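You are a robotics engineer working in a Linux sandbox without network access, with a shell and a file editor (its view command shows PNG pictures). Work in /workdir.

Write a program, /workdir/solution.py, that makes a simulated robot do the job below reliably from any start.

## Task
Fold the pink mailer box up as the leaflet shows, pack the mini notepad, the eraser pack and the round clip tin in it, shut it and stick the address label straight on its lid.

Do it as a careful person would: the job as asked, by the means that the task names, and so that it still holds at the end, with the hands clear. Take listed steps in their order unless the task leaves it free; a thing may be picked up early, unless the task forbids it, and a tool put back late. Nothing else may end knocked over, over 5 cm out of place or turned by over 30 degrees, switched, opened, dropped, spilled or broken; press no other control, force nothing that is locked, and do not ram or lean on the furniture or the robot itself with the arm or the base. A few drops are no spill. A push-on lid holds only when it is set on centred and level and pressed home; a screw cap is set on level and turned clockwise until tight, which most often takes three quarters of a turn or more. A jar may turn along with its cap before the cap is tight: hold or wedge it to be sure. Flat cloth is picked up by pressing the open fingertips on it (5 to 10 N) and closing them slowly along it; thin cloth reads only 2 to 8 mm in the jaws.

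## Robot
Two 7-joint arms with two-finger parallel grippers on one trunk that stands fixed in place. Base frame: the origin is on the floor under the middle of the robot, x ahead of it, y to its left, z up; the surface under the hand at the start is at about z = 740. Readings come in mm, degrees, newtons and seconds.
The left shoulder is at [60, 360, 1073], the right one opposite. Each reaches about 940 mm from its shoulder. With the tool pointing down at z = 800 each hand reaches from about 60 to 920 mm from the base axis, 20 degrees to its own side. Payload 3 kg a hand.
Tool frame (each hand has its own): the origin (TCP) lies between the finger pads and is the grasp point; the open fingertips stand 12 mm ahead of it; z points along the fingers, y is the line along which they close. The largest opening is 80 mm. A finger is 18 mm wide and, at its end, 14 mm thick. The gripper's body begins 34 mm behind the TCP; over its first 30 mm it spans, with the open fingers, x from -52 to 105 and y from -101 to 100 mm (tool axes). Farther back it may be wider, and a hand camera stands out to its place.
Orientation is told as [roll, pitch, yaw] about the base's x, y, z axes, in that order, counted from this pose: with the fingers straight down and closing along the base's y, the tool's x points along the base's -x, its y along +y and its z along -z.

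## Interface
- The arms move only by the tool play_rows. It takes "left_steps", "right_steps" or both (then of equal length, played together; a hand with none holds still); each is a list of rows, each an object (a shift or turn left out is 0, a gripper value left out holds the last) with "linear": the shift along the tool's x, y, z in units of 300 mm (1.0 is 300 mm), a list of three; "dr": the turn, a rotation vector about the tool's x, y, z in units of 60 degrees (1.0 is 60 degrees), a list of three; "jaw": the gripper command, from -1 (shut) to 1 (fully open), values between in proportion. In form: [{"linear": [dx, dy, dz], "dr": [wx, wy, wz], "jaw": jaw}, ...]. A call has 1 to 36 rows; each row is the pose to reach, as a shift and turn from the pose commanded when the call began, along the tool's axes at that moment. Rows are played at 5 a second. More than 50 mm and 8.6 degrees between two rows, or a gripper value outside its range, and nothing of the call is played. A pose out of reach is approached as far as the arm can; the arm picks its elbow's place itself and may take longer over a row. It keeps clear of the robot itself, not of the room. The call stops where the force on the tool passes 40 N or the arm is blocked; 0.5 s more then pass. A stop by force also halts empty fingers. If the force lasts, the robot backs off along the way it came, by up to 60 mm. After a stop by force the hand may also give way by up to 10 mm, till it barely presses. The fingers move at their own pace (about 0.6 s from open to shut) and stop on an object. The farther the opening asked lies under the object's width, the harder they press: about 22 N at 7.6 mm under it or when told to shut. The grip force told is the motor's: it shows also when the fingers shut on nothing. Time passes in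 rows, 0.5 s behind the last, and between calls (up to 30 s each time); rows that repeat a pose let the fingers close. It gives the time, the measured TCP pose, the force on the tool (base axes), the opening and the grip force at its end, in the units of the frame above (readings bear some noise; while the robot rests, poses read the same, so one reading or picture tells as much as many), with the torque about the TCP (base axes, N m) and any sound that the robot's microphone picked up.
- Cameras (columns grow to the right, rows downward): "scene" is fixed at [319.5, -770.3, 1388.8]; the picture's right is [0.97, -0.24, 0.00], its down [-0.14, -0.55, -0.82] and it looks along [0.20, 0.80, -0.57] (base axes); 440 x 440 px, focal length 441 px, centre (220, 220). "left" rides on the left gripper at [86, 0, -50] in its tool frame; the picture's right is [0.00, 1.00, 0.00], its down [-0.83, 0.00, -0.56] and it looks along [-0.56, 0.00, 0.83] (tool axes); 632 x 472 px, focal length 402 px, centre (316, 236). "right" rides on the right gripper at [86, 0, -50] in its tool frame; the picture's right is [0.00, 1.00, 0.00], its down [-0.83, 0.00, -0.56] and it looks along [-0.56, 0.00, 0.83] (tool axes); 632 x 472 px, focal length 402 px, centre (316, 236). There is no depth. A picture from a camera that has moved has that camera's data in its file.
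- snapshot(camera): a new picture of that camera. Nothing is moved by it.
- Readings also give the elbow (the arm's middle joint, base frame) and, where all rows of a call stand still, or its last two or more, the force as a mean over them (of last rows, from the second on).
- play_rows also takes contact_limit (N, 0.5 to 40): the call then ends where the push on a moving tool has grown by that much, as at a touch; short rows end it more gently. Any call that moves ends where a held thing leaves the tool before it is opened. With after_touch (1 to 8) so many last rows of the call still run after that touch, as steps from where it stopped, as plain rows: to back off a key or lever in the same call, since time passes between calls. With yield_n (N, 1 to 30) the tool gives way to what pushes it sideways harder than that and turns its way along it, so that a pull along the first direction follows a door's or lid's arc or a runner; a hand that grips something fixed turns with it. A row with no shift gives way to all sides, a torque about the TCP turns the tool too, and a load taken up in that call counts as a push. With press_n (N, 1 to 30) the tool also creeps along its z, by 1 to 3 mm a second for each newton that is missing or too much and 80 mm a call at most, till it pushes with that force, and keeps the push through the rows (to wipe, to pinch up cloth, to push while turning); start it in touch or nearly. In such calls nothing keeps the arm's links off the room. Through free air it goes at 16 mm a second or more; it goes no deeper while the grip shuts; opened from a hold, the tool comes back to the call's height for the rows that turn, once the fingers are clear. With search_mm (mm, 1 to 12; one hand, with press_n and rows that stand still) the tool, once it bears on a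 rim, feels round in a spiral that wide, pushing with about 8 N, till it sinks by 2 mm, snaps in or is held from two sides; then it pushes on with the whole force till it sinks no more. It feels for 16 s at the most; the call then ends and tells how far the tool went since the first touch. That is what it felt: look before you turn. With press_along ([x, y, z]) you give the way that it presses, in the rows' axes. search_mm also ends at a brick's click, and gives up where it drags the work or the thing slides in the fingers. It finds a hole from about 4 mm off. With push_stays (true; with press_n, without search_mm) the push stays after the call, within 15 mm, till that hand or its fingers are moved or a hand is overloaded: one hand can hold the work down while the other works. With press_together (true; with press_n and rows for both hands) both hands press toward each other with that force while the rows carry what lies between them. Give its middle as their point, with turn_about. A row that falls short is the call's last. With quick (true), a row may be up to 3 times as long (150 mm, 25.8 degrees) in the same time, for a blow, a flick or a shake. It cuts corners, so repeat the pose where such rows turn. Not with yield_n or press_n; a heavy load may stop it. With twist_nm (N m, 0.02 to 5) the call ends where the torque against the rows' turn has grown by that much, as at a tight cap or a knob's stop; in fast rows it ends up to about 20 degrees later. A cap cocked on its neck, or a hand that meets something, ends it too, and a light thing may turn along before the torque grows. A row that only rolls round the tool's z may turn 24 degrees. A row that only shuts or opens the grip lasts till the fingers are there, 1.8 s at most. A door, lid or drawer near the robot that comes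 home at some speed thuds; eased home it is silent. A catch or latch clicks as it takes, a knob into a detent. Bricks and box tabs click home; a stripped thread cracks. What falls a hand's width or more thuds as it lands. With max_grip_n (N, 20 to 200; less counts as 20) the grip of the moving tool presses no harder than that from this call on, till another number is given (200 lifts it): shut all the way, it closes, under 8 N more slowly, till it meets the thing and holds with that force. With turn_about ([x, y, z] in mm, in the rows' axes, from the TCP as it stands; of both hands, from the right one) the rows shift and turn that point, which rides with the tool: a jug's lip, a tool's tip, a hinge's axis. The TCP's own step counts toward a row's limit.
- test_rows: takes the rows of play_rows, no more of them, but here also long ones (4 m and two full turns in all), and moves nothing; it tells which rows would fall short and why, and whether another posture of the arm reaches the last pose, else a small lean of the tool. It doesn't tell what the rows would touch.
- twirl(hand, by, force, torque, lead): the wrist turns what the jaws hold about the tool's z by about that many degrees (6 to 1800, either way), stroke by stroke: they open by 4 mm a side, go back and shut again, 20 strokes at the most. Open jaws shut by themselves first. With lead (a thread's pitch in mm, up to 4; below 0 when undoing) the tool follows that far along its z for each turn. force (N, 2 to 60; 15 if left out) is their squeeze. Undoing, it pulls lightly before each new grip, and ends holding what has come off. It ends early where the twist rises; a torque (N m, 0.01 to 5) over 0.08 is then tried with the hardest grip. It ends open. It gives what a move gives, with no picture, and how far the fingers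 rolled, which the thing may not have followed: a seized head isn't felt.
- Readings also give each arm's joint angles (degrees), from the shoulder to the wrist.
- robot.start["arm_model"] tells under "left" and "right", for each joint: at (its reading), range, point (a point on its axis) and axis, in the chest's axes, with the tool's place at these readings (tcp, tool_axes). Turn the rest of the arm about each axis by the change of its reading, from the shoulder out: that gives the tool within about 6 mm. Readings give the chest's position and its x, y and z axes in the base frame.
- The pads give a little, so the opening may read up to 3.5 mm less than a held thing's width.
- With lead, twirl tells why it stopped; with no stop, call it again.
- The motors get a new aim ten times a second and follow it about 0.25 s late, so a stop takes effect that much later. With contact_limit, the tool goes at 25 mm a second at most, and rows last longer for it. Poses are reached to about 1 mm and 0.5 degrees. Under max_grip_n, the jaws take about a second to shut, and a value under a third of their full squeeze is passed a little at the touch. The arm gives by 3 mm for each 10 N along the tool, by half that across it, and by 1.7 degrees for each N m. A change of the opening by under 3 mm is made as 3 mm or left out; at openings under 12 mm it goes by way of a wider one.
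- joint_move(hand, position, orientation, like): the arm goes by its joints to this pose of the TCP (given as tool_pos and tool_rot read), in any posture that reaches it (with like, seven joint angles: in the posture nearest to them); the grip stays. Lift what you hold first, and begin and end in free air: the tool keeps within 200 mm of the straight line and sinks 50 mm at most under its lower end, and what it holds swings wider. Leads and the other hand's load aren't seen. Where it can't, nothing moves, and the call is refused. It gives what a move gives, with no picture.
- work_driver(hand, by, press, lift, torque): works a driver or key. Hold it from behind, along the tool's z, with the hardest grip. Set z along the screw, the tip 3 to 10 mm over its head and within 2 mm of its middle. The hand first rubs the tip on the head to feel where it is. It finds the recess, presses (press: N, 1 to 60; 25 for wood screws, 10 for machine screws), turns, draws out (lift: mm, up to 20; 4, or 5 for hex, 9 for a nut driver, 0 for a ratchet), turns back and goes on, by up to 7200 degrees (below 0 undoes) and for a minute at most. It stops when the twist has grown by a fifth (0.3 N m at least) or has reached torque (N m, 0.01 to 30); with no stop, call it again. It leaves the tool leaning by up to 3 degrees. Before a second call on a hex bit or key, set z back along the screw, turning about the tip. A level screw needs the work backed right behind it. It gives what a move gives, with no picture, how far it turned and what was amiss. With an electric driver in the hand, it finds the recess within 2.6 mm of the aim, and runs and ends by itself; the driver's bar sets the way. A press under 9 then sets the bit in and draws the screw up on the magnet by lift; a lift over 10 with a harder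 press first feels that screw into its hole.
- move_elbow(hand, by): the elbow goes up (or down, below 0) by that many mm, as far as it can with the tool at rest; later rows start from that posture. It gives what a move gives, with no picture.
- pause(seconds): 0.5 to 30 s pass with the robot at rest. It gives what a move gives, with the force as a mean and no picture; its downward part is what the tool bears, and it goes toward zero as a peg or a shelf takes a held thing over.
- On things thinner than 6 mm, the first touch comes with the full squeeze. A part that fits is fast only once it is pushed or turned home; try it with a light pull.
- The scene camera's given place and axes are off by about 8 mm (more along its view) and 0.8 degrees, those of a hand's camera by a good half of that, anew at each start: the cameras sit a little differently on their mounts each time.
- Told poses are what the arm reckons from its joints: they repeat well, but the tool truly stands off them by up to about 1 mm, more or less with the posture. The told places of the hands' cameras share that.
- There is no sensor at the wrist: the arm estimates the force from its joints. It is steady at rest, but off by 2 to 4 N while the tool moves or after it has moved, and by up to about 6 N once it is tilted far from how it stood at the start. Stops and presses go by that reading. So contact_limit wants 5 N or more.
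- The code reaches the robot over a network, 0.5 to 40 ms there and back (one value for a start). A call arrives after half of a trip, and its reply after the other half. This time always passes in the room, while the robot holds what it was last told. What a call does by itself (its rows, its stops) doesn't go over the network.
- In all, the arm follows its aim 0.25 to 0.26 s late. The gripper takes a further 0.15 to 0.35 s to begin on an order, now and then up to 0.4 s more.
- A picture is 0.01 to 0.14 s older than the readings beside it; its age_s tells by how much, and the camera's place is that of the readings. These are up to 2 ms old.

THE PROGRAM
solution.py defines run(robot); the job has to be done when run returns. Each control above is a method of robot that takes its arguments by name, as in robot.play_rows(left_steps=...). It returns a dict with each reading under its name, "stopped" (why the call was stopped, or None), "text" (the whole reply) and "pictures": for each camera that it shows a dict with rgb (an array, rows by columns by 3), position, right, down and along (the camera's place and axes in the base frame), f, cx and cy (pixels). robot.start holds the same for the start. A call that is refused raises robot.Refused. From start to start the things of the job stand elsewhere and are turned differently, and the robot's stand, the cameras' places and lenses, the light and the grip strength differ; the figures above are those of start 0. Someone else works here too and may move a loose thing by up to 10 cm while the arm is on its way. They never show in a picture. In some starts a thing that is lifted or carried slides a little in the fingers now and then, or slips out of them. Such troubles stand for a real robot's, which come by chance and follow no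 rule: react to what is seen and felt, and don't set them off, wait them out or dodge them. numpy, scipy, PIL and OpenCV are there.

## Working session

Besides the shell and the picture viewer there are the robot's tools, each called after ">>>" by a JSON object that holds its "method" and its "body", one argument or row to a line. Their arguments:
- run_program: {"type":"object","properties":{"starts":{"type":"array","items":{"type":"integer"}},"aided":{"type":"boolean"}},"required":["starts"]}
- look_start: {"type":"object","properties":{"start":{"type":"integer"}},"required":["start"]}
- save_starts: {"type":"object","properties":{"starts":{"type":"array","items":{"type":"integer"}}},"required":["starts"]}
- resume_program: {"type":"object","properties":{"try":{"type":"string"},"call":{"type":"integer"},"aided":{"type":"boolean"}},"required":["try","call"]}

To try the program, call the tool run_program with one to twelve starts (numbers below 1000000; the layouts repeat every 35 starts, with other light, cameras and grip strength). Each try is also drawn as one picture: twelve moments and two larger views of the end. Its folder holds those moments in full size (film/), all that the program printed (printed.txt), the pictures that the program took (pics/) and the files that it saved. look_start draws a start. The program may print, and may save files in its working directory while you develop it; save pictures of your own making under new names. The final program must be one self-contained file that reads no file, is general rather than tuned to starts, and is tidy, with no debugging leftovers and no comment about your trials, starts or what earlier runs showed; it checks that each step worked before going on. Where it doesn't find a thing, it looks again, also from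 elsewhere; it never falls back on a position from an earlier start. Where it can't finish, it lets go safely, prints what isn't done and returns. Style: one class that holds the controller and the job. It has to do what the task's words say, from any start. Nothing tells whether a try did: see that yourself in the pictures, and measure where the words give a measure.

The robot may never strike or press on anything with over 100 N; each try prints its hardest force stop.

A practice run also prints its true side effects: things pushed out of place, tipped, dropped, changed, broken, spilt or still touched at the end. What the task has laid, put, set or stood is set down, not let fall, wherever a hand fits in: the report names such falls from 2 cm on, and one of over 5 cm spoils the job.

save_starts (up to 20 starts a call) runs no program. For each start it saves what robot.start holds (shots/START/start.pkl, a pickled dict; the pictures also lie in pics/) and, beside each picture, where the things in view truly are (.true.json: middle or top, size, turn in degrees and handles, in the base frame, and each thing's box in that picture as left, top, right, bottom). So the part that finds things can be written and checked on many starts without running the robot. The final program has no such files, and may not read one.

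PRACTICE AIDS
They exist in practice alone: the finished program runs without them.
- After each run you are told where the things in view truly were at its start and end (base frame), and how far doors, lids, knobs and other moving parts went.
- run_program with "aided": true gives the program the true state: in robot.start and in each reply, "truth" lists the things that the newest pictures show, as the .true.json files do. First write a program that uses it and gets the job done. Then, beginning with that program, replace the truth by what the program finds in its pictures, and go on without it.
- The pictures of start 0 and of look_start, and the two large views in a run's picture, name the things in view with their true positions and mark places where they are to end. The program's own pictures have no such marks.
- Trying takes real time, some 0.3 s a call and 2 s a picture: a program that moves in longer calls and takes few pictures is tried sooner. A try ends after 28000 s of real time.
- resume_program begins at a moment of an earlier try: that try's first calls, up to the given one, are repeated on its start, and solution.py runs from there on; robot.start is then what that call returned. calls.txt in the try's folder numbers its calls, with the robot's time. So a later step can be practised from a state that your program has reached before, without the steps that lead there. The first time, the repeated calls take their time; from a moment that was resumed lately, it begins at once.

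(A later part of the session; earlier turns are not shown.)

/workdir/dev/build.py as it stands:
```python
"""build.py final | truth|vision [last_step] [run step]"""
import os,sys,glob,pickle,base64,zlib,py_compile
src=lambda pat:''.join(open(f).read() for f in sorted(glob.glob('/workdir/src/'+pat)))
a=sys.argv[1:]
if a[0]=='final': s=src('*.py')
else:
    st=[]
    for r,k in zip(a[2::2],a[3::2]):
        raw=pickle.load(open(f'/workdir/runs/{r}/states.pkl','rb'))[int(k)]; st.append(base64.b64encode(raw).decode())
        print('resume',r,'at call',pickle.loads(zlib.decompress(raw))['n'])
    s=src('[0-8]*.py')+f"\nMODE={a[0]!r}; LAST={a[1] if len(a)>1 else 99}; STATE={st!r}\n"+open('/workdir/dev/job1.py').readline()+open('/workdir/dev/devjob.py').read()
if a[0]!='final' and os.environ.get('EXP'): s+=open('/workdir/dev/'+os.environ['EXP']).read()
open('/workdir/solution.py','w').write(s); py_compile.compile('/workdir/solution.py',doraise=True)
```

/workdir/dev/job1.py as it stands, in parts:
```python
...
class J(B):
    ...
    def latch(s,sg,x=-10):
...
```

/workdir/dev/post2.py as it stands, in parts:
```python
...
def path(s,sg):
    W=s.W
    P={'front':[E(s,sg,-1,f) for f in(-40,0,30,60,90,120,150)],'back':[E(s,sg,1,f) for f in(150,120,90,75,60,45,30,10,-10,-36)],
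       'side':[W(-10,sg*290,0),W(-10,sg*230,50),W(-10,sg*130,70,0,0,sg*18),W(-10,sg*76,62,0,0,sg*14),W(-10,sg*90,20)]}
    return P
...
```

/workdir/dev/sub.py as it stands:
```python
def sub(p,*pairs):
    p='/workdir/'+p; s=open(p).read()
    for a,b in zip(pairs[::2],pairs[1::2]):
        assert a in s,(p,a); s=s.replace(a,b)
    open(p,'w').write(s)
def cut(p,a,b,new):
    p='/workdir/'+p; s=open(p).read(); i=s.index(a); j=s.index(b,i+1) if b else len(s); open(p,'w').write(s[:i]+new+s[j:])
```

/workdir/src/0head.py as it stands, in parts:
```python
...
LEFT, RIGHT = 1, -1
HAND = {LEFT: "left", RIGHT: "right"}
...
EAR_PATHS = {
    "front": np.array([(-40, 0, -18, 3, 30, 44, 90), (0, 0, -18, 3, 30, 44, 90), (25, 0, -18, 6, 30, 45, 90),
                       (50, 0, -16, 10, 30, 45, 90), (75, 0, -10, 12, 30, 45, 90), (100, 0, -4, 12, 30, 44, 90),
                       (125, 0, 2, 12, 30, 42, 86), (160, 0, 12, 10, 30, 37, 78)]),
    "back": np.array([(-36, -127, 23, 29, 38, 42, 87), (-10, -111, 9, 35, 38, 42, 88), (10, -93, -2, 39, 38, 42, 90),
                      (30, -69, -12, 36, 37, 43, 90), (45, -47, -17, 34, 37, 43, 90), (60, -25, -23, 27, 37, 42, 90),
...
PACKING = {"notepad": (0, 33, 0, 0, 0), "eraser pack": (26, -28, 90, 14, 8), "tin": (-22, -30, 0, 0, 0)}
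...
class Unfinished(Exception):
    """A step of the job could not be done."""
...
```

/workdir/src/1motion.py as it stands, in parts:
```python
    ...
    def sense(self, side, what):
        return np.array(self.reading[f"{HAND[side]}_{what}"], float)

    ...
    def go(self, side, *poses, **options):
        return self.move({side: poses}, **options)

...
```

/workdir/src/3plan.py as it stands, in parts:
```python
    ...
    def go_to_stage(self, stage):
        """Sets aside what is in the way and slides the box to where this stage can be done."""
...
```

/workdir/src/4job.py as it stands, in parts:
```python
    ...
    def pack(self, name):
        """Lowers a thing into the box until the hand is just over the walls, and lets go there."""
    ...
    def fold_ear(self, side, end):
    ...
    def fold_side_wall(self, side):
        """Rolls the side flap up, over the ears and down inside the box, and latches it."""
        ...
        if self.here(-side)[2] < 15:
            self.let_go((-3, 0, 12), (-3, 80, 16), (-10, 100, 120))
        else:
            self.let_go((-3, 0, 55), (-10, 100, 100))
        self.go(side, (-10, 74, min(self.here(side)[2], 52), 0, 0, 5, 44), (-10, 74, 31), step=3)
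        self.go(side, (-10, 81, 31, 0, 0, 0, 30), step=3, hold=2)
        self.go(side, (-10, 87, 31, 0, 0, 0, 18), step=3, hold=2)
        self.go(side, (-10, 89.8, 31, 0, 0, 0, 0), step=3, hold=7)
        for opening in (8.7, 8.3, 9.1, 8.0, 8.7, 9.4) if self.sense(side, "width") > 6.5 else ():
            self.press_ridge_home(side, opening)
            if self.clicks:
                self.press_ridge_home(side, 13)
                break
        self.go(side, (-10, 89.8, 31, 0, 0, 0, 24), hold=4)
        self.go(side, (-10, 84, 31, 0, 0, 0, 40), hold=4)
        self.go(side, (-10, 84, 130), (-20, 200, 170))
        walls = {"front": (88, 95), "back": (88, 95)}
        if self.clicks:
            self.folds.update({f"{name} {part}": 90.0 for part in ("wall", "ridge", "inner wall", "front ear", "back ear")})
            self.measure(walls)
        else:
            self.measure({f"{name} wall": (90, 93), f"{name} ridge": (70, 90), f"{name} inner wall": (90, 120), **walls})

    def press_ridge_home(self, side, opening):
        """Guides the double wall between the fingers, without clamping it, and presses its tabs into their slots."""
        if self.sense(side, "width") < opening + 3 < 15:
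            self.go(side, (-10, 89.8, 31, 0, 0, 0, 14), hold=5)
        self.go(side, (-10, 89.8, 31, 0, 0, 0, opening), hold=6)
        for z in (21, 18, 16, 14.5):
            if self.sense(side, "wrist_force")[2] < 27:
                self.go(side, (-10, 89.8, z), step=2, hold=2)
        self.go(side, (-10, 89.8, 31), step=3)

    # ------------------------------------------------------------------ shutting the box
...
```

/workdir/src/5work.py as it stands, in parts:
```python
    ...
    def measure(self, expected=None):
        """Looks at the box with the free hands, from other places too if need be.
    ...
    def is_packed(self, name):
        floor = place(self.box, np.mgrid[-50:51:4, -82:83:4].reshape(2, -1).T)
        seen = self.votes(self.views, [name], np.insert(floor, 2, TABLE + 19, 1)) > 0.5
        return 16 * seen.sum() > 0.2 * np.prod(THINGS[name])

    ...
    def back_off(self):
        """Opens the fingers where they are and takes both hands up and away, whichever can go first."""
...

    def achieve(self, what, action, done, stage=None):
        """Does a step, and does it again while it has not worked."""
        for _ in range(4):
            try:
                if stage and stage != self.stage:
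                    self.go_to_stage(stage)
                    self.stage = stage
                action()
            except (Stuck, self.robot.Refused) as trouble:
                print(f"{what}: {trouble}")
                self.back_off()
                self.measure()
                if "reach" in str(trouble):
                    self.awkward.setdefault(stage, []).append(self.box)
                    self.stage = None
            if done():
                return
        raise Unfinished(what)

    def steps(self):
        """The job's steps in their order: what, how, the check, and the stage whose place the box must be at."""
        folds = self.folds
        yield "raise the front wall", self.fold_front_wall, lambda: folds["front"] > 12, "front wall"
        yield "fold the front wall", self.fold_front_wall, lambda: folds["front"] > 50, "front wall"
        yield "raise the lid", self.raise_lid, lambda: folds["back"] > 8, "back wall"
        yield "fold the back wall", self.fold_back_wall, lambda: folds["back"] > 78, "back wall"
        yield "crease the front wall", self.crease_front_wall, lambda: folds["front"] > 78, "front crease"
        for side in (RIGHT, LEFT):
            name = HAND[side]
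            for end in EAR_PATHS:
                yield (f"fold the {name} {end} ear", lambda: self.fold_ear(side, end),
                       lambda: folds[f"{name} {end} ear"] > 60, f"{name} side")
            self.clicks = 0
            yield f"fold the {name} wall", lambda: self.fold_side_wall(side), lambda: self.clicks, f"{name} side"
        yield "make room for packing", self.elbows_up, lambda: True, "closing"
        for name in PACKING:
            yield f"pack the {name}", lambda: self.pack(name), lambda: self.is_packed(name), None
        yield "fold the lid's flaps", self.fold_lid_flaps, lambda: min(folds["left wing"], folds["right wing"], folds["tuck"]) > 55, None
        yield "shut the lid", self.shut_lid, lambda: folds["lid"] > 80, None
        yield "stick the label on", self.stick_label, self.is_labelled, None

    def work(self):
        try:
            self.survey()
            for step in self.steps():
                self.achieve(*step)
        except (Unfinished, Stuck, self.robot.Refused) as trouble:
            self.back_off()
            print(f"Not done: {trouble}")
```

```bash
cd /workdir && cat src/3plan.py; sed -n 1,125p src/0head.py
```

```text
    # ------------------------------------------------------------------ finding room on the table

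    def crowding(self, poses, areas, gap):
        """By how much the tall things on the table come nearer than gap to areas of the box frame."""
        points = np.concatenate([along_outline(rectangle(*area), 40.0)[0] for area in areas]
                                + [rectangle(*area) for area in areas])
        return lack(self.room(swept(poses, points)).min(-1), gap)

    @staticmethod
    def reach(side, points):
        return np.linalg.norm(points - SHOULDER * (1, side), axis=-1)

    def in_the_way(self, poses, areas):
        return sum(distance_to(areas, within(poses, thing[:2])) < 50 for thing in self.things.values())

    def stage_cost(self, stage, poses):
        """How badly each of these poses of the box suits a stage of the work."""
        needs = STAGES[stage]
        x, y, heading = poses[..., 0], poses[..., 1], wrap(poses[..., 2])

        def reach(side, *point):
            return self.reach(side, swept(poses, [point]))[..., 0]

        cost = 0.15 * np.hypot(x - 500, y) + abs(heading)
        cost += 30 * self.crowding(poses, needs["card"] + needs["hands"], 12)
        cost += 10 * lack(self.inland(swept(poses, needs["rests"])).min(-1), 15)
        cost += 60 * self.in_the_way(poses, needs["card"] + needs["fingers"])
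        for pose in self.awkward.get(stage, []):
            cost += 20 * lack(np.linalg.norm(wrap(poses - pose) * (2, 1, 3), axis=-1), 35)
        if stage == "front wall":
            overhang = -self.inland(swept(poses, [(-125.7, -30), (-125.7, 30)]))
            cost += (2 * abs(overhang - 38) + 20 * lack(12, abs(overhang - 38))).max(-1)
            cost += 20 * lack(15, abs(wrap(heading - self.edges[0][0]))) + 30 * lack(x, 390) + 3 * lack(580, x)
            return cost + 5 * (lack(abs(y - 4.5 * heading) + 0.45 * (x - 400), 45) + lack(120, abs(y - 3.5 * heading)))
        if stage == "back wall":
            cost += 10 * lack(795, reach(RIGHT, 324, -10))
        if stage == "front crease":
            cost += 5 * lack(x, 490)
        if stage == "closing":
            cost += 10 * lack(distance_to(needs["card"], within(poses, place(self.label, (-125, 0)))), 130)
            cost += 10 * lack(595, x)
        for side, name in HAND.items():
            cost += 3 * lack(reach(side, -100, 130 * side), 345 if stage == "back wall" else 385)
            if stage == name + " side":
                cost += 5 * lack(x - 2.7 * side * heading, 535)
                cost += 20 * (lack(810, reach(side, 175, 50 * side)) + lack(772, reach(side, 215, 195 * side)))
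        return cost + 10 * lack(15, abs(heading))

    def corner_cost(self, poses, corner):
        """How awkward it is to have the left hand in this corner of the blank and the right one opposite."""
        left, right = np.moveaxis(swept(poses, [corner, np.negative(corner)]), -2, 0)
        cost = lack((left - right)[..., 1], 105)
        for side, point in ((LEFT, left), (RIGHT, right)):
            reach = self.reach(side, point)
            cost += 2 * lack(782, reach) + lack(reach, 322) + lack(self.room(point), 55)
        return cost

    def travel_cost(self, stage, poses):
        """What a millimetre of the way to a stage costs at each of these poses."""
        card = STAGES[stage]["card"]
        cost = self.crowding(poses, card, 15) + 2 * self.in_the_way(poses, card)
        cost += lack(self.inland(swept(poses, [(40, 0)]))[..., 0], 50)
        if stage == "front wall":
            cost += np.min([self.corner_cost(poses, (x, y)) for x in (-70, 70) for y in (-155, 155)], 0)
        return 0.15 * (1 + cost)

    def plan_route(self, stages):
        """For each of these stages the poses along which the box is slid to its place for that stage."""
        axes = [value + step * np.arange(min((low - value) // step, 0), max((high - value) // step, 0) + 1)
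                for value, low, high, step in ((self.box[0], 370, 720, 10), (self.box[1], -220, 200, 12))]
        axes.append(self.box[2] + (np.arange(0, 360, 5) if abs(self.box[2]) > 50 else np.arange(-50, 51, 5)))
        poses = np.stack(np.meshgrid(*axes, indexing="ij"), -1)
        numbers = np.arange(poses[..., 0].size).reshape(poses.shape[:3])
        poses = poses.reshape(-1, 3)
        starts = np.tile(numbers.ravel(), 13)
        ends = np.concatenate([np.roll(numbers, np.subtract(shift, 1), (0, 1, 2)).ravel()
                               for shift in list(np.ndindex(3, 3, 3))[:13]])
        gaps = poses[ends] - poses[starts]
        lengths = np.linalg.norm(np.c_[gaps[:, :2], 3 * wrap(gaps[:, 2])], axis=1)
        starts, ends, lengths = starts[lengths < 25], ends[lengths < 25], lengths[lengths < 25]

        source = len(poses)
        total = np.where(np.linalg.norm(poses - self.box, axis=1) < 1e-6, 1.0, 1e9)
        trace = []
        for stage in stages:
            travel = self.travel_cost(stage, poses)
            graph = sparse.csr_matrix((np.r_[lengths * (travel[starts] + travel[ends]) / 2, total],
                                       (np.r_[starts, np.full(source, source)], np.r_[ends, np.arange(source)])),
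                                      shape=(source + 1, source + 1))
            moved, before = dijkstra(graph, directed=False, indices=source, return_predecessors=True)
            trace.append((before, moved[:-1] + 70 < total))
            total = np.minimum(total, moved[:-1] + 70) + self.stage_cost(stage, poses)
        route, way = {}, [total.argmin()]
        for stage, (before, moves) in zip(stages[::-1], trace[::-1]):
            way = way[:1]
            while moves[way[-1]] and before[way[0]] != source:
                way.insert(0, before[way[0]])
            route[stage] = poses[way]
            route[stage][:, 2] = np.unwrap(wrap(poses[way, 2]), period=360)
        return route

    def blocks(self, route, points):
        """Whether things at these points would be in the way on a route."""
        return np.any([(distance_to(STAGES[stage]["card"], within(way, points[..., None, :])).min(-1) < 50)
                       | (distance_to(STAGES[stage]["fingers"] or FLAT, within(way[-1], points)) < 50)
                       for stage, way in route.items()], 0)

    def free_spot(self, name, route):
        """A place near a thing where it is out of the way and can be picked up again."""
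        spots = np.mgrid[300:860:10, -100:500:10].reshape(2, -1).T.astype(float)
        cost = 0.1 * np.linalg.norm(spots - self.things[name][:2], axis=1) + lack(spots[:, 1], 200)
        inland, room, reach = self.inland(spots), self.room(spots), self.reach(LEFT, spots)
        cost += 5 * (lack(inland, 50) + lack(room, 120) + lack(750, reach))
        cost += 300 * (lack(inland, 38) + lack(room, 100) + lack(775, reach) + lack(reach, 335))
        for other, thing in self.things.items():
            gap = np.linalg.norm(spots - thing[:2], axis=1)
            cost += (5 * lack(gap, 110) + 300 * lack(gap, 85)) * (other != name)
        for shift in rectangle(-12, 12, -12, 12):
            for later, (stage, way) in enumerate(reversed(route.items())):
                cost += (100.0 if later else 1000.0) * self.blocks({stage: way}, spots + shift)
        return spots[cost.argmin()]

    def go_to_stage(self, stage):
        """Sets aside what is in the way and slides the box to where this stage can be done."""
        for _ in range(12):
            self.track_things()
            route = self.plan_route(list(STAGES)[list(STAGES).index(stage):])
            way = route[stage]
            for name in [name for name, thing in self.things.items() if self.blocks({stage: way}, thing[:2])]:
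                self.set_aside(name, self.free_spot(name, route))
            if len(way) == 1:
                return
            self.let_go()
            self.elbows_up()
            if self.folds["front"] < 45:
                self.slide_blank(way)
            else:
                self.slide_box(way)
            self.measure()
            if np.linalg.norm(wrap(self.box - way[-1]) * (1, 0.5, 1.5)) < 7:
                return
        raise Stuck("the box does not come to its place")

    def slide(self, holds, way):
        """Moves the hands, which keep their poses in the box frame, so that the box follows a way."""
        way = np.linspace(way[:-1], way[1:], 2, endpoint=False, axis=1).reshape(-1, 3).tolist() + [way[-1]]
        way = ndimage.uniform_filter1d(np.pad(way, ((2, 2), (0, 0)), "edge"), 5, axis=0)
        self.follow({side: [self.in_base(side, pose, frame) for frame in way] for side, pose in holds.items()}, hold=1)
        self.box = way[-1]

    def slide_blank(self, way):
        """Cages the flat blank with the fingers in two opposite corners, and slides it as far as they can."""
        def merit(cost):
            count = np.argmax(np.r_[cost, np.inf] > max(10, cost[:2].max() + 3))
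            return cost[:count].max() + 10 * lack(10, cost[:count].max()) - 3 * count, count

        choices = []
        for x, y in rectangle(-1, 1, -1, 1):
            cost, yaws = self.corner_cost(way, (70 * x, 155 * y)) + 5 * (x * y * (way[-1, 2] - way[0, 2]) < -10), {}
            for side in HAND:
                options = []
                for yaw in range(-360, 361, 90):
                    hands = np.c_[swept(way, [(72 * x * side, 160 * y * side)])[:, 0], way[:, 2] + side * yaw]
                    own = side * hands[:, 2]
                    extra = self.crowding(hands, [(-31, 31, -102, 102), (-110, 54, -25, 25)], 15) \
                        + lack(own, -160) + lack(80, own) + 0.01 * abs(own + 30)
                    options.append((merit(extra), yaw, extra))
                _, yaws[side], extra = min(options, key=lambda option: option[0])
                cost = cost + extra
            choices.append((merit(cost), x, y, yaws))
        (_, count), x, y, yaws = min(choices, key=lambda choice: choice[0])

        def corners(gap, heights):
            sizes = {side: (16, 9) if yaws[side] % 180 else (9, 16) for side in HAND}
            return {side: np.array((x * side * (58 + size[0] + gap), y * (143.2 + size[1] + gap), height, yaws[side], 0, 0))
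                    for (side, size), height in zip(sizes.items(), np.broadcast_to(heights, 2))}

        def visit(gap, heights, **options):
            self.move({side: [pose] for side, pose in corners(gap, heights).items()}, jaw=4, **options)

        def skimming(side, pose):
            over_table = self.inland(self.in_base(side, pose, self.box)[:2]) > 25
            return self.touch_table(side, pose) + 1.0 if over_table else 1.6

        self.box = way[0]
        visit(5, 140, hold=1)
        self.fit([self.snap(side) for side in HAND])
        if np.linalg.norm((self.box - way[0]) * (1, 1, 3)) < 12:
            visit(5, 12, step=30)
            for leg in np.array_split(way[1:count], (count + 4) // 6):
                heights = [skimming(side, pose) for side, pose in corners(4, 0).items()]
                visit(4, heights)
                visit(0.5, heights, step=2)
                self.slide(corners(0.5, heights), np.r_[[self.box], leg])
                visit(4, heights, step=2)
            visit(4, 12, step=6)
            visit(4, 140)
        self.box[2] = wrap(self.box[2])

    def slide_box(self, way):
        """Takes the box by its upright front wall and slides it."""
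        side = LEFT if way[:, 1].mean() < 0 else RIGHT
        angle = self.folds["front"] + 2

        def wall(height, opening):
            x, z = (-56.5, 1.5) + height * unit(180 - angle)
            return x, 35, z, -90, angle - 90, 0, opening

        self.park(-side)
        self.go(side, (-110, 130, 190, -90, angle - 90, 0, 44), wall(110, 44))
        self.go(side, wall(46, 44), step=20)
        self.go(side, wall(46, 0), hold=5)
        if self.sense(side, "width") > 0.8:
            self.slide({side: wall(46, 0)}, way)
        self.go(side, wall(46, 44), hold=4)
        self.go(side, wall(110, 44), (-110, 130, 190, -90, angle - 90, 0, 44))
"""Folds a mailer box from its flat blank, packs three things in it, shuts it and labels it.

Lengths are in mm, angles in degrees, forces in N.

Box frame: origin on the table under the middle of the box's floor, x towards the lid, y to the left.
Hand pose: (x, y, z, yaw, lean_x, lean_y, opening); x, y, z is the point between the fingertips, and the
lean tells by how much and which way the wrist stands off the vertical above that point.
A side is +1 (left) or -1 (right). Hand poses are written for the left hand and mirrored for the right one.
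"""
import re

import cv2
import numpy as np
from scipy import ndimage, sparse
from scipy.sparse.csgraph import dijkstra
from scipy.spatial.transform import Rotation

TABLE = 740.0
BASE = (0.0, 0.0, 0.0)
SHOULDER = np.array([60.0, 360.0])
LEFT, RIGHT = 1, -1
HAND = {LEFT: "left", RIGHT: "right"}
FINGERS_DOWN = np.diag([-1.0, 1.0, -1.0])
ELBOW_OUT, ELBOW_UP, ELBOW_IN = -45, 0, 65
LOOK = (-25, 185, 275, -60, -5, 9, 80)
SURVEY = ((470, 250, 350, 0, 22, 0, 80), (600, 200, 260, -90), (600, 230, 270), (600, 180, 270, 90, 0, 25),
          (560, 200, 320, 0, 25))

# Colours as (log red/green, log blue/green), relative to the table's wood.
COLOURS = {"wood": (0.0, 0.0), "card": (0.13, 0.40), "grey": (-0.19, 0.35), "violet": (0.05, 0.85),
           "notepad": (0.0, -0.55), "eraser pack": (-0.62, 0.11), "tin": (-0.58, 0.60)}
THINGS = {"notepad": (72.0, 50.0), "eraser pack": (62.0, 42.0), "tin": (49.0, 49.0)}

# What each stage needs, as rectangles (x0, x1, y0, y1) and points of the box frame. card: where the box lies;
# fingers: where fingers come down to the table; hands: where the hands pass low; rests: what must lie on the table.
FLAT = [(-126, 235, -143, 143), (-58, 58, -239, 239), (235, 298, -78, 78)]
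STAGES = {
    "front wall": {"card": FLAT + [(-90, 90, -175, 175)], "fingers": [], "hands": [(-220, -60, -90, 90)],
                   "rests": [(-50, -30), (-50, 30)]},
    "back wall": {"card": FLAT, "fingers": [(297, 335, -65, 45)], "hands": [(290, 365, -125, 105)],
                  "rests": [(-20, -15), (-40, 204)]},
    "front crease": {"card": [(-126, 80, -143, 143), (-58, 58, -239, 239)], "fingers": [],
                     "hands": [(-190, 20, -200, 80), (-110, 110, 160, 290)], "rests": [(-20, -15), (-40, 204)]},
    "right side": {"card": [(-80, 80, -143, 143), (-58, 58, -239, 239)], "fingers": [(-25, 5, -345, -236)],
                   "hands": [(-125, 50, -395, -140), (30, 200, -300, -140)], "rests": [(-20, -250), (-20, 150)]},
    "left side": {"card": [(-80, 80, -100, 143), (-58, 58, 0, 239)], "fingers": [(-25, 5, 236, 345)],
                  "hands": [(-125, 50, -220, 395), (30, 200, 140, 300)], "rests": [(-20, 255), (-25, -93)]},
    "closing": {"card": [(-60, 60, -95, 95)], "fingers": [(-140, 145, -180, 180), (-35, 145, -225, 225)],
                "hands": [(-110, 215, -230, 230)], "rests": [(-45, 93), (-45, -93)]}}

# How an ear is pushed round, by its angle: the hand's yaw and lean, the point pushed (up the wall, out along
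# the ear) and the angle of the wall that carries the ear.
EAR_PATHS = {
    "front": np.array([(-40, 0, -18, 3, 30, 44, 90), (0, 0, -18, 3, 30, 44, 90), (25, 0, -18, 6, 30, 45, 90),
                       (50, 0, -16, 10, 30, 45, 90), (75, 0, -10, 12, 30, 45, 90), (100, 0, -4, 12, 30, 44, 90),
                       (125, 0, 2, 12, 30, 42, 86), (160, 0, 12, 10, 30, 37, 78)]),
    "back": np.array([(-36, -127, 23, 29, 38, 42, 87), (-10, -111, 9, 35, 38, 42, 88), (10, -93, -2, 39, 38, 42, 90),
                      (30, -69, -12, 36, 37, 43, 90), (45, -47, -17, 34, 37, 43, 90), (60, -25, -23, 27, 37, 42, 90),
                      (75, -6, -24, 17, 39, 42, 90), (90, 10, -25, 13, 41, 42, 90), (110, 11, -18, 5, 44, 43, 87),
                      (130, 3, -21, 2, 42, 39, 82), (160, -8, -30, 2, 40, 38, 76)])}

# Where each thing goes in the box (x, y), and how it is held: turn against its long side, offset and lean of the hand.
PACKING = {"notepad": (0, 33, 0, 0, 0), "eraser pack": (26, -28, 90, 14, 8), "tin": (-22, -30, 0, 0, 0)}


def shortfall(text):
    """The most millimetres or degrees by which a reply says that a row falls short."""
    return max(map(float, sum(re.findall(r"short by ([\d.]+) mm and ([\d.]+)", text), ())), default=0)


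class Stuck(Exception):
    """A move did not go as planned."""


class Unfinished(Exception):
    """A step of the job could not be done."""


def sin(angle):
    return np.sin(np.radians(angle))


def cos(angle):
    return np.cos(np.radians(angle))


def wrap(angle, period=360.0):
    return (angle + period / 2) % period - period / 2


def unit(angle):
    return np.stack([cos(angle), sin(angle)], -1)


def turn(axis, angle):
    """Rotation matrix about a unit axis."""
    k = np.array([[0, -axis[2], axis[1]], [axis[2], 0, -axis[0]], [-axis[1], axis[0], 0]], float)
    return np.eye(3) + sin(angle) * k + (1 - cos(angle)) * k @ k


def rz(angle):
    return turn((0, 0, 1), angle)


def rotation(vector):
    angle = np.linalg.norm(vector)
    return turn(np.asarray(vector) / angle, angle) if angle > 1e-9 else np.eye(3)


def place(pose, points):
    """Points of a frame lying at (x, y, heading) on the table, in the base frame."""
    return np.asarray(points, float) @ rz(pose[2])[:2, :2].T + pose[:2]


def swept(poses, points):
    """As place, for an array of poses."""
    ahead = unit(poses[..., 2])
    frames = np.stack([ahead, ahead[..., ::-1] * (-1, 1), poses[..., :2]], -2)
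    return np.insert(np.asarray(points, np.float32), 2, 1, 1) @ frames.astype(np.float32)


def within(poses, points):
    """Points of the base frame as seen from frames at these poses."""
    offset, ahead = points - poses[..., :2], unit(poses[..., 2])
    return np.stack([(offset * ahead).sum(-1), (offset * ahead[..., ::-1] * (-1, 1)).sum(-1)], -1)
```

```bash
cd /workdir && cat dev/devjob.py; sed -n 125,230p src/0head.py
```

```text
# ---- development wrapper
import sys as _sys, pickle as _pickle, base64 as _b64, zlib as _zlib, traceback as _tb, time as _time
fm = lambda v: '[' + ' '.join('%.0f' % x if abs(x) > 20 or abs(x) < .25 else '%.1f' % x for x in v) + ']'
def tname(n):
    return 'pink mailer box ' + {'front': 'front wall', 'back': 'back wall', 'tuck': 'tuck flap'}.get(n, n.replace('t wall', 't outer wall').replace('ridge', 'wall top').replace('wing', 'lid wing'))
short = lambda n: ''.join(w[0] for w in n.split()) + ('g' if 'wing' in n else '')
TN = {'notepad': 'mini notepad', 'eraser pack': 'eraser pack', 'tin': 'round clip tin', 'label': 'address label'}
class Proxy:
    def __init__(s, r): s._r = r; s.n = 0; s.pics = 0; s.truth = {}; s.fresh = {}; s.Refused = r.Refused; s.start = dict(r.start); s.start.setdefault('arm_model', AM); s.t = r.start.get('t', 0)
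    def __getattr__(s, k):
        def f(**a):
            s.n += 1; r = getattr(s._r, k)(**a); s.t = r.get('t', s.t)
            s.fresh = {t['name']: t for t in r.get('truth') or []}; s.truth.update(s.fresh); return r
        return f
KEEP = 'box folds camera_error wood things label edges clutter holder aim clicks stage awkward'.split()
class Dev(MailerJob):
    def __init__(s, robot):
        super().__init__(Proxy(robot)); s.logf = open('log.txt', 'w'); s.k = 0; s.fits = []; s.first = 0; s.states = {}
        if STATE:
            d = min([_pickle.loads(_zlib.decompress(_b64.b64decode(x))) for x in STATE], key=lambda d: sum(np.linalg.norm(d['aim'][h][:3] - s.aim[h][:3]) for h in HAND)); s.first = d.pop('k'); s.robot.n = d.pop('n'); s.__dict__.update(d)
    @property
    def last(s): return LAST if LAST > 0 else s.first - LAST
    def log(s, *a): print('%.0f' % s.robot.t, *a, file=s.logf, flush=True)
    def say(s, *a): print('%.0f' % s.robot.t, *a); s.log('##', *a)
    def tbox(s):
        t = s.robot.truth.get('pink mailer box'); return t and np.r_[t['centre'][:2], wrap(t['yaw'] + 90)]
    def angles(s, T):
        o = ['%s=%.0f' % (short(n), T[tname(n)]['now']) for n in s.folds if tname(n) in T and abs(T[tname(n)]['now']) > 1.5]
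        if 'pink mailer box' in T: o.append('box' + fm(s.tbox()) + ('t%d' % T['pink mailer box']['tilt'] if T['pink mailer box']['tilt'] else ''))
        for n, m in TN.items():
            if m in T and (n == 'label' and s.folds['lid'] > 45 or n != 'label' and T[m]['centre'][2] > 749):
                o.append(n[:3] + fm(np.r_[within(s.tbox(), np.array(T[m]['centre'][:2])), T[m]['centre'][2] - 740, wrap(T[m]['yaw'] + 90 - s.tbox()[2], 180), T[m]['tilt']]))
        return ' '.join(o)
    def follow(s, paths, *a, **k):
        f = _sys._getframe(1)
        while f.f_code.co_name in ('move', 'go', 'follow', 'carry', 'push', 'visit', 'hold_down', 'rise', 'reach_to'): f = f.f_back
        told = 'STUCK'
        try:
            told = super().follow(paths, *a, **k); return told
        finally:
            ex = [l[:150].replace('stopped in row', 'row').replace('; the commanded pose', '|').split('|')[0] for l in (told if told != 'STUCK' else s.reading['text']).split('\n') if any(w in l for w in ('stopped', 'reach', 'leant', 'heard', 'meet'))]
            s.log('#%d %s:%d' % (s.robot.n, f.f_code.co_name, f.f_lineno), *['%s%s F%s w%.1f g%.0f s%.0f j%d' % (HAND[h][0], fm(s.here(h)), fm(np.round(s.sense(h, 'wrist_force'))), s.sense(h, 'width'), s.sense(h, 'grasp_force'), s.arm_shape(h, s.sense(h, 'joint angles'))[2], s.sense(h, 'joint angles')[2]) for h in paths], s.angles(s.robot.fresh), *ex)
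            for l in ex:
                if 'as much' not in l and 'click' not in l: print('  !', f.f_code.co_name, f.f_lineno, l)
    def snap(s, side):
        v = super().snap(side); v['n'] = s.robot.n; v['truth'] = s.robot.fresh; return v
    def fit(s, views, loose=None):
        rec = dict(n=[(v['n'], v['name'], v['position']) for v in views], box=s.box.copy(), folds=dict(s.folds), loose=dict(loose or {}), err=s.camera_error, wood=s.wood, k=s.k, things=dict(s.things), holder=s.holder)
        T = {}
        for v in views: T.update(v['truth'])
        q = 1
        if MODE != 'truth': q = super().fit(views, loose)
        if T and any(tname(n) not in T for n in loose or {}) or T and 'pink mailer box' not in T:
            s.robot.snapshot(camera='scene'); T.update(s.robot.fresh)
        rec['truth'] = T; s.fits.append(rec); _pickle.dump(s.fits, open('fits.pkl', 'wb'))
        if T and MODE == 'truth':
            s.box = s.tbox(); s.folds.update({n: T[tname(n)]['now'] for n in s.folds if tname(n) in T})
            s.things.update({n: np.r_[T[m]['centre'][:2], T[m]['yaw'] + 90] for n, m in TN.items() if m in T and n != 'label'})
        if MODE == 'truth': s.log('fit', s.angles(T))
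        else: s.log('fit %.2f' % q, fm(s.box), *['%s=%.0f' % (short(n), s.folds[n]) for n in loose or {}], '| true', s.angles(T), '| err', fm(wrap(s.box - s.tbox())) if s.tbox() is not None else '')
        s.T = T; return q
    def survey(s):
        if not STATE: super().survey(); s.say('survey', fm(s.box), fm(np.ravel(s.edges)), fm(s.label))
    def plan_route(s, stages):
        r = super().plan_route(stages); s.log('route', *[k[0] + fm(w[-1]) + str(len(w)) for k, w in list(r.items())[::-1]]); return r
    def achieve(s, what, action, done, *a, **k):
        s.k += 1
        if s.k < s.first: return
        if s.k > s.last: raise Unfinished('(dev stop)')
        s.states[s.k] = _zlib.compress(_pickle.dumps(dict({n: getattr(s, n) for n in KEEP if hasattr(s, n)}, k=s.k, n=s.robot.n))); _pickle.dump(s.states, open('states.pkl', 'wb'))
        s.log('== step', s.k, what); s.tries = 0; s.T = {}
        def act(): s.tries += 1; action()
        try: super().achieve(what, act, done, *a, **k)
        finally:
            s.log('== end', s.k, s.angles(s.T))
            if s.tries != 1: print('  step', s.k, what, 'tries', s.tries)
    def back_off(s):
        if s.k <= s.last: s.robot.snapshot(camera='scene'); super().back_off()
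def run(robot):
    j = Dev(robot)
    try: j.work()
    except Exception: print(_tb.format_exc()[-900:])
    print('end t=%.0f step %d' % (j.robot.t, j.k))
    return np.stack([(offset * ahead).sum(-1), (offset * ahead[..., ::-1] * (-1, 1)).sum(-1)], -1)


def distance_to(areas, points):
    """How far points lie from the nearest of some rectangles."""
    return np.min([np.linalg.norm(points - np.clip(points, (x0, y0), (x1, y1)), axis=-1)
                   for x0, x1, y0, y1 in areas], 0)


def lack(value, least):
    return np.maximum(least - value, 0)


def tool_axes(yaw, lean_x, lean_y):
    return rotation((-lean_y, lean_x, 0)) @ rz(yaw) @ FINGERS_DOWN


def attitude(axes, near):
    """Yaw (the one nearest to a given yaw) and lean of a tool with these axes."""
    lean = -axes[:2, 2] / max(np.linalg.norm(axes[:2, 2]), 1e-9) * np.degrees(np.arccos(np.clip(-axes[2, 2], -1, 1)))
    level = rotation((lean[1], -lean[0], 0)) @ axes @ FINGERS_DOWN
    return near + wrap(np.degrees(np.arctan2(level[1, 0], level[0, 0])) - near), *lean


def touching(point, corner, *hand):
    """The hand pose, with this yaw and lean, that puts a point of the fingertips (tool x, y) at a point."""
    return np.r_[point - tool_axes(*hand)[:, :2] @ corner, hand]


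def rectangle(x0, x1, y0, y1):
    return [(x0, y0), (x1, y0), (x1, y1), (x0, y1)]


def mirrored(half):
    return half + [(x, -y) for x, y in half[::-1]]


def along_outline(corners, step):
    """Evenly spread points on a closed outline, and the direction of the outline at each."""
    corners = np.asarray(corners, float)
    points, directions = [], []
    for a, b in zip(corners, np.roll(corners, -1, 0)):
        length = np.linalg.norm(b - a)
        count = max(int(round(length / step)), 1)
        points += [a + (b - a) * (k + 0.5) / count for k in range(count)]
        directions += [(b - a) / length] * count
    return np.array(points), np.array(directions)


def blank_panels():
    """name: (parent, point on the crease, direction away from the parent, outline in the flat blank)."""
    panels = {
        "floor": (None, None, None, rectangle(-56.4, 56.4, -93.2, 93.2)),
        "front": ("floor", (-56.5, 0), (-1, 0), mirrored([(-56.5, 90), (-125.7, 90), (-125.7, 11), (-119, 7.7),
                                                          (-115.4, 3)])),
        "back": ("floor", (56.4, 0), (1, 0), rectangle(56.4, 125.4, -90, 90)),
        "lid": ("back", (125.4, 0), (1, 0), rectangle(125.4, 234.9, -83, 83)),
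        "tuck": ("lid", (234.9, 0), (1, 0), mirrored([(234.9, 78), (279, 78), (291, 72), (297.6, 59)]))}
    ear = np.array([(59.5, 90), (123.7, 90), (121.7, 118), (107.5, 142.7), (63, 142.7), (59.5, 139)])
    wing = [(127, 83), (228.5, 83), (207.5, 142.3), (174, 142.3), (158, 131), (144.7, 118.7), (135, 106), (129, 93)]
    inner = [(-54, 169.1), (54, 169.1), (51, 236), (41, 236), (38.5, 239), (20.5, 239), (18, 236),
             (-18, 236), (-20.5, 239), (-38.5, 239), (-41, 236), (-51, 236)]
    for side, name in HAND.items():
        for part, parent, crease, outline in (
                ("back ear", "back", 90, ear), ("front ear", "front", 90, ear * (-1, 1)),
                ("wall", "floor", 93.2, rectangle(-58, 58, 93.2, 162.3)),
                ("ridge", name + " wall", 162.3, rectangle(-55, 55, 162.3, 169.1)),
                ("inner wall", name + " ridge", 169.1, inner),
                ("wing", "lid", 83, wing)):
            panels[f"{name} {part}"] = (parent, (0, side * crease), (0, side), np.array(outline) * (1, side))
    return {name: (*panel[:3], np.array(panel[3], float)) for name, panel in panels.items()}


PANELS = blank_panels()
OUTLINES = [along_outline(panel[3], 6.0) for panel in PANELS.values()]
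BOUNDS = np.array([(panel[3].min(0) + 2, panel[3].max(0) - 2) for panel in PANELS.values()])


class MailerJob:
    """The controller of both arms, what the cameras tell about the table, and the steps of the job."""

    def __init__(self, robot):
        self.robot = robot
        self.reading = robot.start
        self.arm_model = robot.start["arm_model"]
        self.aim = {}
        self.holder = None
        self.clicks = 0
        self.box = np.zeros(3)
        self.folds = dict.fromkeys(list(PANELS)[1:], 0.0)
        self.camera_error = {name: np.zeros(6) for name in HAND.values()}
        self.wood = {}
        self.views = []
        self.things = {}
        self.label = None
        self.edges = None
        self.clutter = None
        self.stage = None
        self.awkward = {}
        for side in HAND:
            self.aim[side] = self.measured(side, 0)
```

```bash
cd /workdir && python - <<'E'
import sys; sys.path.insert(0,'dev')
from sub import sub,cut
cut('src/5work.py','    def achieve(self','    def work(self):','''    def recover(self, creases):
        """Takes the hands away after trouble, and sees how the box and these of its creases stand now."""
        for _ in range(3):
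            self.back_off()
            try:
                return self.measure({name: (self.folds[name], 95) for name in creases})
            except (Stuck, self.robot.Refused) as trouble:
                print(f"look at the box: {trouble}")
        raise Unfinished("the hands do not come clear")

    def achieve(self, what, action, done, stage=None, creases=()):
        """Does a step, and does it again while it has not worked."""
        for _ in range(4):
            try:
                if stage and stage != self.stage:
                    self.go_to_stage(stage)
                    self.stage = stage
                action()
            except (Stuck, self.robot.Refused) as trouble:
                print(f"{what}: {trouble}")
                self.recover(creases)
                if "reach" in str(trouble):
                    self.awkward.setdefault(stage, []).append(self.box)
                    self.stage = None
            if done():
                return
        raise Unfinished(what)

    def steps(self):
        """The job's steps in their order: what, how, the check, the stage it is part of and the creases it moves."""
        def bending(what, action, stage, least, *creases):
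            return what, action, lambda: min(self.folds[name] for name in creases) > least, stage, creases

        yield bending("raise the front wall", self.fold_front_wall, "front wall", 12, "front")
        yield bending("fold the front wall", self.fold_front_wall, "front wall", 50, "front")
        yield bending("raise the lid", self.raise_lid, "back wall", 8, "back")
        yield bending("fold the back wall", self.fold_back_wall, "back wall", 78, "back")
        yield bending("crease the front wall", self.crease_front_wall, "front crease", 78, "front")
        for side in (RIGHT, LEFT):
            name, self.clicks = HAND[side], 0
            for end in EAR_PATHS:
                ear = f"{name} {end} ear"
                yield bending(f"fold the {ear}", lambda: self.fold_ear(side, end), f"{name} side", 60, ear)
            yield (f"fold the {name} wall", lambda: self.fold_side_wall(side), lambda: self.clicks, f"{name} side",
                   [f"{name} {part}" for part in ("wall", "ridge", "inner wall")])
        yield "make room for packing", self.elbows_up, lambda: self.stage == "closing", "closing"
        for name in PACKING:
            yield f"pack the {name}", lambda: self.pack(name), lambda: self.is_packed(name)
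        yield bending("fold the lid's flaps", self.fold_lid_flaps, None, 55, "left wing", "right wing", "tuck")
        yield bending("shut the lid", self.shut_lid, None, 80, "lid")
        yield "stick the label on", self.stick_label, self.is_labelled

''')
cut('src/4job.py','        for opening in (8.7, 8.3','        self.go(side, (-10, 89.8, 31, 0, 0, 0, 24), hold=4)','''        if self.sense(side, "width") > 6.5:
            self.latch(side)
''')
sub('src/4job.py','''            self.folds.update({f"{name} {part}": 90.0 for part in ("wall", "ridge", "inner wall", "front ear", "back ear")})
''','''            for part in ("wall", "ridge", "inner wall", "front ear", "back ear"):
                self.folds[f"{name} {part}"] = 90.0
''','''    def press_ridge_home(self, side, opening):
        """Guides the double wall between the fingers, without clamping it, and presses its tabs into their slots."""
        if self.sense(side, "width") < opening + 3 < 15:
            self.go(side, (-10, 89.8, 31, 0, 0, 0, 14), hold=5)
        self.go(side, (-10, 89.8, 31, 0, 0, 0, opening), hold=6)
        for z in (21, 18, 16, 14.5):
            if self.sense(side, "wrist_force")[2] < 27:
                self.go(side, (-10, 89.8, z), step=2, hold=2)
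        self.go(side, (-10, 89.8, 31), step=3)
''','''    def latch(self, side):
        """Guides the double wall between the fingers, closely but unclamped, and presses its tabs into their slots."""
        opening = 8.5
        self.clicks = 0
        for _ in range(8):
            self.go(side, (-10, 89.8, 31, 0, 0, 0, 14), hold=5)
            self.go(side, (-10, 89.8, 31, 0, 0, 0, opening), hold=6)
            self.press_ridge_home(side)
            if self.clicks:
                self.go(side, (-10, 89.8, 31, 0, 0, 0, 13), hold=6)
                self.press_ridge_home(side)
                return
            if self.sense(side, "grasp_force") > 10:
                opening += 0.4
            elif self.sense(side, "width") > 10.2:
                opening -= 0.3

    def press_ridge_home(self, side):
        """Presses on the double wall with the gripper's body, in steps that end short of a force stop."""
        for z in (21, 18, 16, 14.5):
            if self.sense(side, "wrist_force")[2] < 27:
                self.go(side, (-10, 89.8, z), step=2, hold=2)
        self.go(side, (-10, 89.8, 31), step=3)
''')
sub('src/4job.py','''        opening = 8.5
        self.clicks = 0
''','''        opening = 8.5
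''')
E
grep -n "self.clicks" src/*.py; python dev/build.py vision 18; python -c "import solution"
```

```text
src/0head.py:212:        self.clicks = 0
src/1motion.py:69:            self.clicks += text.count("click")
src/4job.py:356:        if self.clicks:
src/4job.py:370:            if self.clicks:
src/5work.py:138:            name, self.clicks = HAND[side], 0
src/5work.py:142:            yield (f"fold the {name} wall", lambda: self.fold_side_wall(side), lambda: self.clicks, f"{name} side",
```

```bash
cd /workdir && python - <<'E'
import sys; sys.path.insert(0,'dev')
from sub import sub,cut
sub('src/5work.py','''            name, self.clicks = HAND[side], 0
''','''            name = HAND[side]
''','''            yield (f"fold the {name} wall",''','''            self.clicks = 0
            yield (f"fold the {name} wall",''')
E
python dev/build.py vision 18; python -c "import solution"
```

```text
(no output)
```

>>> {"method": "run_program", "body": {
  "starts": [14,29,4,32,24,2,9,13],
  "aided": true
}}

```text
start 14: the program ran to its end; ended at 179 s after 79 calls; force stops 4, the hardest at 40 N; side effects: none; picture: runs/088_start14/film.png
truly, at the start (base frame, mm): pink mailer box middle [633.0, -19.0, 741.0], turned 40.0 degrees; mini notepad middle [596.0, 362.0, 748.0], turned 118.0 degrees; pink mailer box inside top [631.0, -16.0, 743.0], turned 40.0 degrees; eraser pack middle [772.0, 322.0, 748.0], turned 80.0 degrees; round clip tin middle [719.0, 391.0, 748.0], turned 179.0 degrees; address label middle [505.0, -291.0, 815.0], turned -93.0 degrees; pink mailer box tuck flap middle [462.0, 185.0, 741.0], turned to -0.0 degrees (shut 90.0, open 0.0); pink mailer box left front ear middle [602.0, -162.0, 741.0], turned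 to -0.0 degrees (shut 90.0, open 0.0); label feeder middle [548.0, -293.0, 777.0], turned -93.0 degrees; pink mailer box right lid wing middle [600.0, 188.0, 741.0], turned to 0.0 degrees (shut 90.0, open 0.0); pink mailer box front wall middle [691.0, -89.0, 741.0], turned to 0.0 degrees (shut 90.0, open 0.0); pink mailer box left outer wall middle [535.0, -102.0, 741.0], turned to -0.0 degrees (shut 90.0, open 0.0); pink mailer box lid middle [517.0, 119.0, 741.0], turned to -0.0 degrees (shut 90.0, open 0.0); pink mailer box left wall top middle [506.0, -126.0, 741.0], turned to 0.0 degrees (shut 90.0, open 0.0); pink mailer box left inner wall middle [477.0, -150.0, 741.0], turned to 0.0 degrees (shut 90.0, open 0.0); pink mailer box left back ear middle [487.0, -25.0, 741.0], turned to 0.0 degrees (shut 90.0, open 0.0)
truly, at the end (base frame, mm): pink mailer box middle [633.0, -19.0, 741.0], turned 40.0 degrees; mini notepad middle [596.0, 362.0, 748.0], turned 118.0 degrees; pink mailer box inside top [631.0, -16.0, 743.0], turned 40.0 degrees; eraser pack middle [772.0, 322.0, 748.0], turned 80.0 degrees; round clip tin middle [719.0, 391.0, 748.0], turned 179.0 degrees; address label middle [505.0, -291.0, 815.0], turned -93.0 degrees; label feeder middle [548.0, -293.0, 777.0], turned -93.0 degrees; purple drawer frame middle [495.0, -490.0, 763.0], turned -90.0 degrees; yellow drawer frame middle [620.0, -490.0, 763.0], turned -90.0 degrees; pink mailer box right lid wing middle [600.0, 188.0, 741.0], turned to 0.0 degrees (shut 90.0, open 0.0); pink mailer box left front ear middle [602.0, -162.0, 741.0], turned to -0.0 degrees (shut 90.0, open 0.0); pink mailer box tuck flap middle [462.0, 185.0, 741.0], turned to -0.0 degrees (shut 90.0, open 0.0);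 pink mailer box left inner wall middle [477.0, -150.0, 741.0], turned to 0.0 degrees (shut 90.0, open 0.0); pink mailer box left wall top middle [506.0, -126.0, 741.0], turned to 0.0 degrees (shut 90.0, open 0.0); pink mailer box lid middle [517.0, 119.0, 741.0], turned to -0.0 degrees (shut 90.0, open 0.0); pink mailer box left outer wall middle [535.0, -102.0, 741.0], turned to -0.0 degrees (shut 90.0, open 0.0)
truly, parts that move: pink mailer box tuck flap turns from 90 (shut) to 0 (open) degrees: -0 at the start, -0 to -0 on the way, -0 at the end; pink mailer box left front ear turns from 90 (shut) to 0 (open) degrees: -0 at the start, -0 to -0 on the way, -0 at the end; pink mailer box right lid wing turns from 90 (shut) to 0 (open) degrees: 0 at the start, 0 to 0 on the way, 0 at the end; pink mailer box front wall turns from 90 (shut) to 0 (open) degrees: 0 at the start, 0 to 0 on the way, 0 at the end; pink mailer box left outer wall turns from 90 (shut) to 0 (open) degrees: -0 at the start, -0 to -0 on the way, -0 at the end; pink mailer box lid turns from 90 (shut) to 0 (open) degrees: -0 at the start, -0 to -0 on the way, -0 at the end; pink mailer box left wall top turns from 90 (shut) to 0 (open) degrees: 0 at the start, 0 to 0 on the way, 0 at the end; pink mailer box left inner wall turns from 90 (shut) to 0 (open) degrees: 0 at the start, 0 to 0 on the way, 0 at the end
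18 survey [633 -18.7 130] [0 392 -90 -451] [506 -290 -3.2]
  ! slide_blank 881 row 5 (right hand): the force on the tool passed its limit at 40 N (the readings are from after the stop)
raise the front wall: stopped in row 5 (right hand): the force on the tool passed its limit at 40 N (the readings are from after the stop); the commanded pose is now the measured one
  ! slide_blank 881 row 5 (right hand): the force on the tool passed its limit at 40 N (the readings are from after the stop)
raise the front wall: stopped in row 5 (right hand): the force on the tool passed its limit at 40 N (the readings are from after the stop); the commanded pose is now the measured one
  ! slide_blank 881 row 5 (right hand): the force on the tool passed its limit at 40 N (the readings are from after the stop)
raise the front wall: stopped in row 5 (right hand): the force on the tool passed its limit at 40 N (the readings are from after the stop); the commanded pose is now the measured one
  ! slide_blank 881 row 5 (right hand): the force on the tool passed its limit at 40 N (the readings are from after the stop)
raise the front wall: stopped in row 5 (right hand): the force on the tool passed its limit at 40 N (the readings are from after the stop); the commanded pose is now the measured one
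  step 1 raise the front wall tries 0
Not done: raise the front wall
end t=179 step 1

start 29: the program ran to its end; ended at 1300 s after 605 calls; force stops 0; side effects: none; picture: runs/088_start29/film.png
truly, at the start (base frame, mm): pink mailer box middle [553.0, -179.0, 741.0], turned -35.0 degrees; mini notepad middle [498.0, 231.0, 748.0], turned -156.0 degrees; pink mailer box inside top [556.0, -175.0, 743.0], turned -35.0 degrees; eraser pack middle [556.0, 132.0, 748.0], turned 164.0 degrees; round clip tin middle [425.0, 36.0, 748.0], turned 16.0 degrees; address label middle [486.0, -442.0, 815.0], turned -87.0 degrees; pink mailer box left lid wing middle [567.0, 31.0, 741.0], turned to 0.0 degrees (shut 90.0, open 0.0); label feeder middle [529.0, -440.0, 777.0], turned -87.0 degrees; pink mailer box tuck flap middle [704.0, 41.0, 741.0], turned to -0.0 degrees (shut 90.0, open 0.0); pink mailer box front wall middle [502.0, -253.0, 741.0], turned to 0.0 degrees (shut 90.0, open 0.0); pink mailer box left front ear middle [408.0, -187.0, 741.0], turned to -0.0 degrees (shut 90.0, open 0.0); pink mailer box lid middle [656.0, -30.0, 741.0], turned to -0.0 degrees (shut 90.0, open 0.0); pink mailer box right front ear middle [597.0, -318.0, 741.0], turned to -0.0 degrees (shut 90.0, open 0.0); pink mailer box left back ear middle [509.0, -39.0, 741.0], turned to 0.0 degrees (shut 90.0, open 0.0); pink mailer box left outer wall middle [448.0, -106.0, 741.0], turned to -0.0 degrees (shut 90.0, open 0.0); pink mailer box left wall top middle [417.0, -85.0, 741.0], turned to 0.0 degrees (shut 90.0, open 0.0)
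truly, at the end (base frame, mm): address label middle [602.0, -52.0, 810.0], turned -90.0 degrees; pink mailer box right wall top middle [595.0, -124.0, 810.0], turned to 93.6 degrees (shut 90.0, open 0.0); pink mailer box left wall top middle [596.0, 57.0, 811.0], turned to 85.7 degrees (shut 90.0, open 0.0); pink mailer box right outer wall middle [595.0, -127.0, 776.0], turned to 89.6 degrees (shut 90.0, open 0.0); pink mailer box right lid wing middle [597.0, -110.0, 783.0], turned to 103.1 degrees (shut 90.0, open 0.0); pink mailer box left lid wing middle [597.0, 45.0, 783.0], turned to 98.8 degrees (shut 90.0, open 0.0); pink mailer box left outer wall middle [596.0, 60.0, 776.0], turned to 89.6 degrees (shut 90.0, open 0.0); pink mailer box right inner wall middle [595.0, -120.0, 776.0], turned to 85.8 degrees (shut 90.0, open 0.0); pink mailer box left inner wall middle [596.0, 53.0, 777.0], turned to 93.6 degrees (shut 90.0, open 0.0); pink mailer box lid middle [596.0, -34.0, 808.0], turned to 91.5 degrees (shut 90.0, open 0.0); pink mailer box front wall middle [539.0, -33.0, 776.0], turned to 89.4 degrees (shut 90.0, open 0.0); pink mailer box tuck flap middle [542.0, -33.0, 775.0], turned to 88.1 degrees (shut 90.0, open 0.0); pink mailer box back wall middle [651.0, -34.0, 776.0], turned to 90.9 degrees (shut 90.0, open 0.0); label feeder middle [529.0, -440.0, 777.0], turned -87.0 degrees; leaflet middle [942.0, -83.0, 873.0], turned -93.0 degrees
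truly, parts that move: pink mailer box left lid wing turns from 90 (shut) to 0 (open) degrees: 0 at the start, -3.3 to 171.9 on the way, 98.8 at the end; pink mailer box tuck flap turns from 90 (shut) to 0 (open) degrees: -0 at the start, -0 to 113.8 on the way, 88.1 at the end; pink mailer box front wall turns from 90 (shut) to 0 (open) degrees: 0 at the start, 0 to 153.2 on the way, 89.4 at the end; pink mailer box left front ear turns from 90 (shut) to 0 (open) degrees: -0 at the start, -46.2 to 147.3 on the way, 89.5 at the end; pink mailer box lid turns from 90 (shut) to 0 (open) degrees: -0 at the start, -0 to 91.5 on the way, 91.5 at the end; pink mailer box right front ear turns from 90 (shut) to 0 (open) degrees: -0 at the start, -43.5 to 170 on the way, 89.5 at the end; pink mailer box left back ear turns from 90 (shut) to 0 (open) degrees: 0 at the start, -45.9 to 154.4 on the way, 89.5 at the end; pink mailer box left outer wall turns from 90 (shut) to 0 (open) degrees: -0 at the start, -0.2 to 90.5 on the way, 89.6 at the end
18 survey [554 -176 56] [0 344 -90 -301] [487 -440 3.1]
  step 6 fold the right front ear tries 2
  ! fold_ear 1187 right hand out of reach, approached as far as the arm can: row 1 (row 1: the arm is stretched; short by 12.0 mm and 1.0 degrees)
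  ! fold_ear 1187 right hand out of reach, approached as far as the arm can: row 1 (row 1: the arm is stretched; short by 12.0 mm and 1.0 degrees)
  ! fold_ear 1187 right hand out of reach, approached as far as the arm can: row 1 (row 1: the arm is stretched; short by 12.0 mm and 1.0 degrees)
fold the right back ear: a pose is out of reach
  step 7 fold the right back ear tries 2
  ! fold_side_wall 1255 row 5 (right hand): the held thing left the tool
  ! fold_lid_flaps 1340 row 7 (right hand): the held thing left the tool
end t=1299 step 18

start 4: the program ran to its end; ended at 1230 s after 589 calls; force stops 2, the hardest at 40 N; side effects: none; picture: runs/088_start4/film.png
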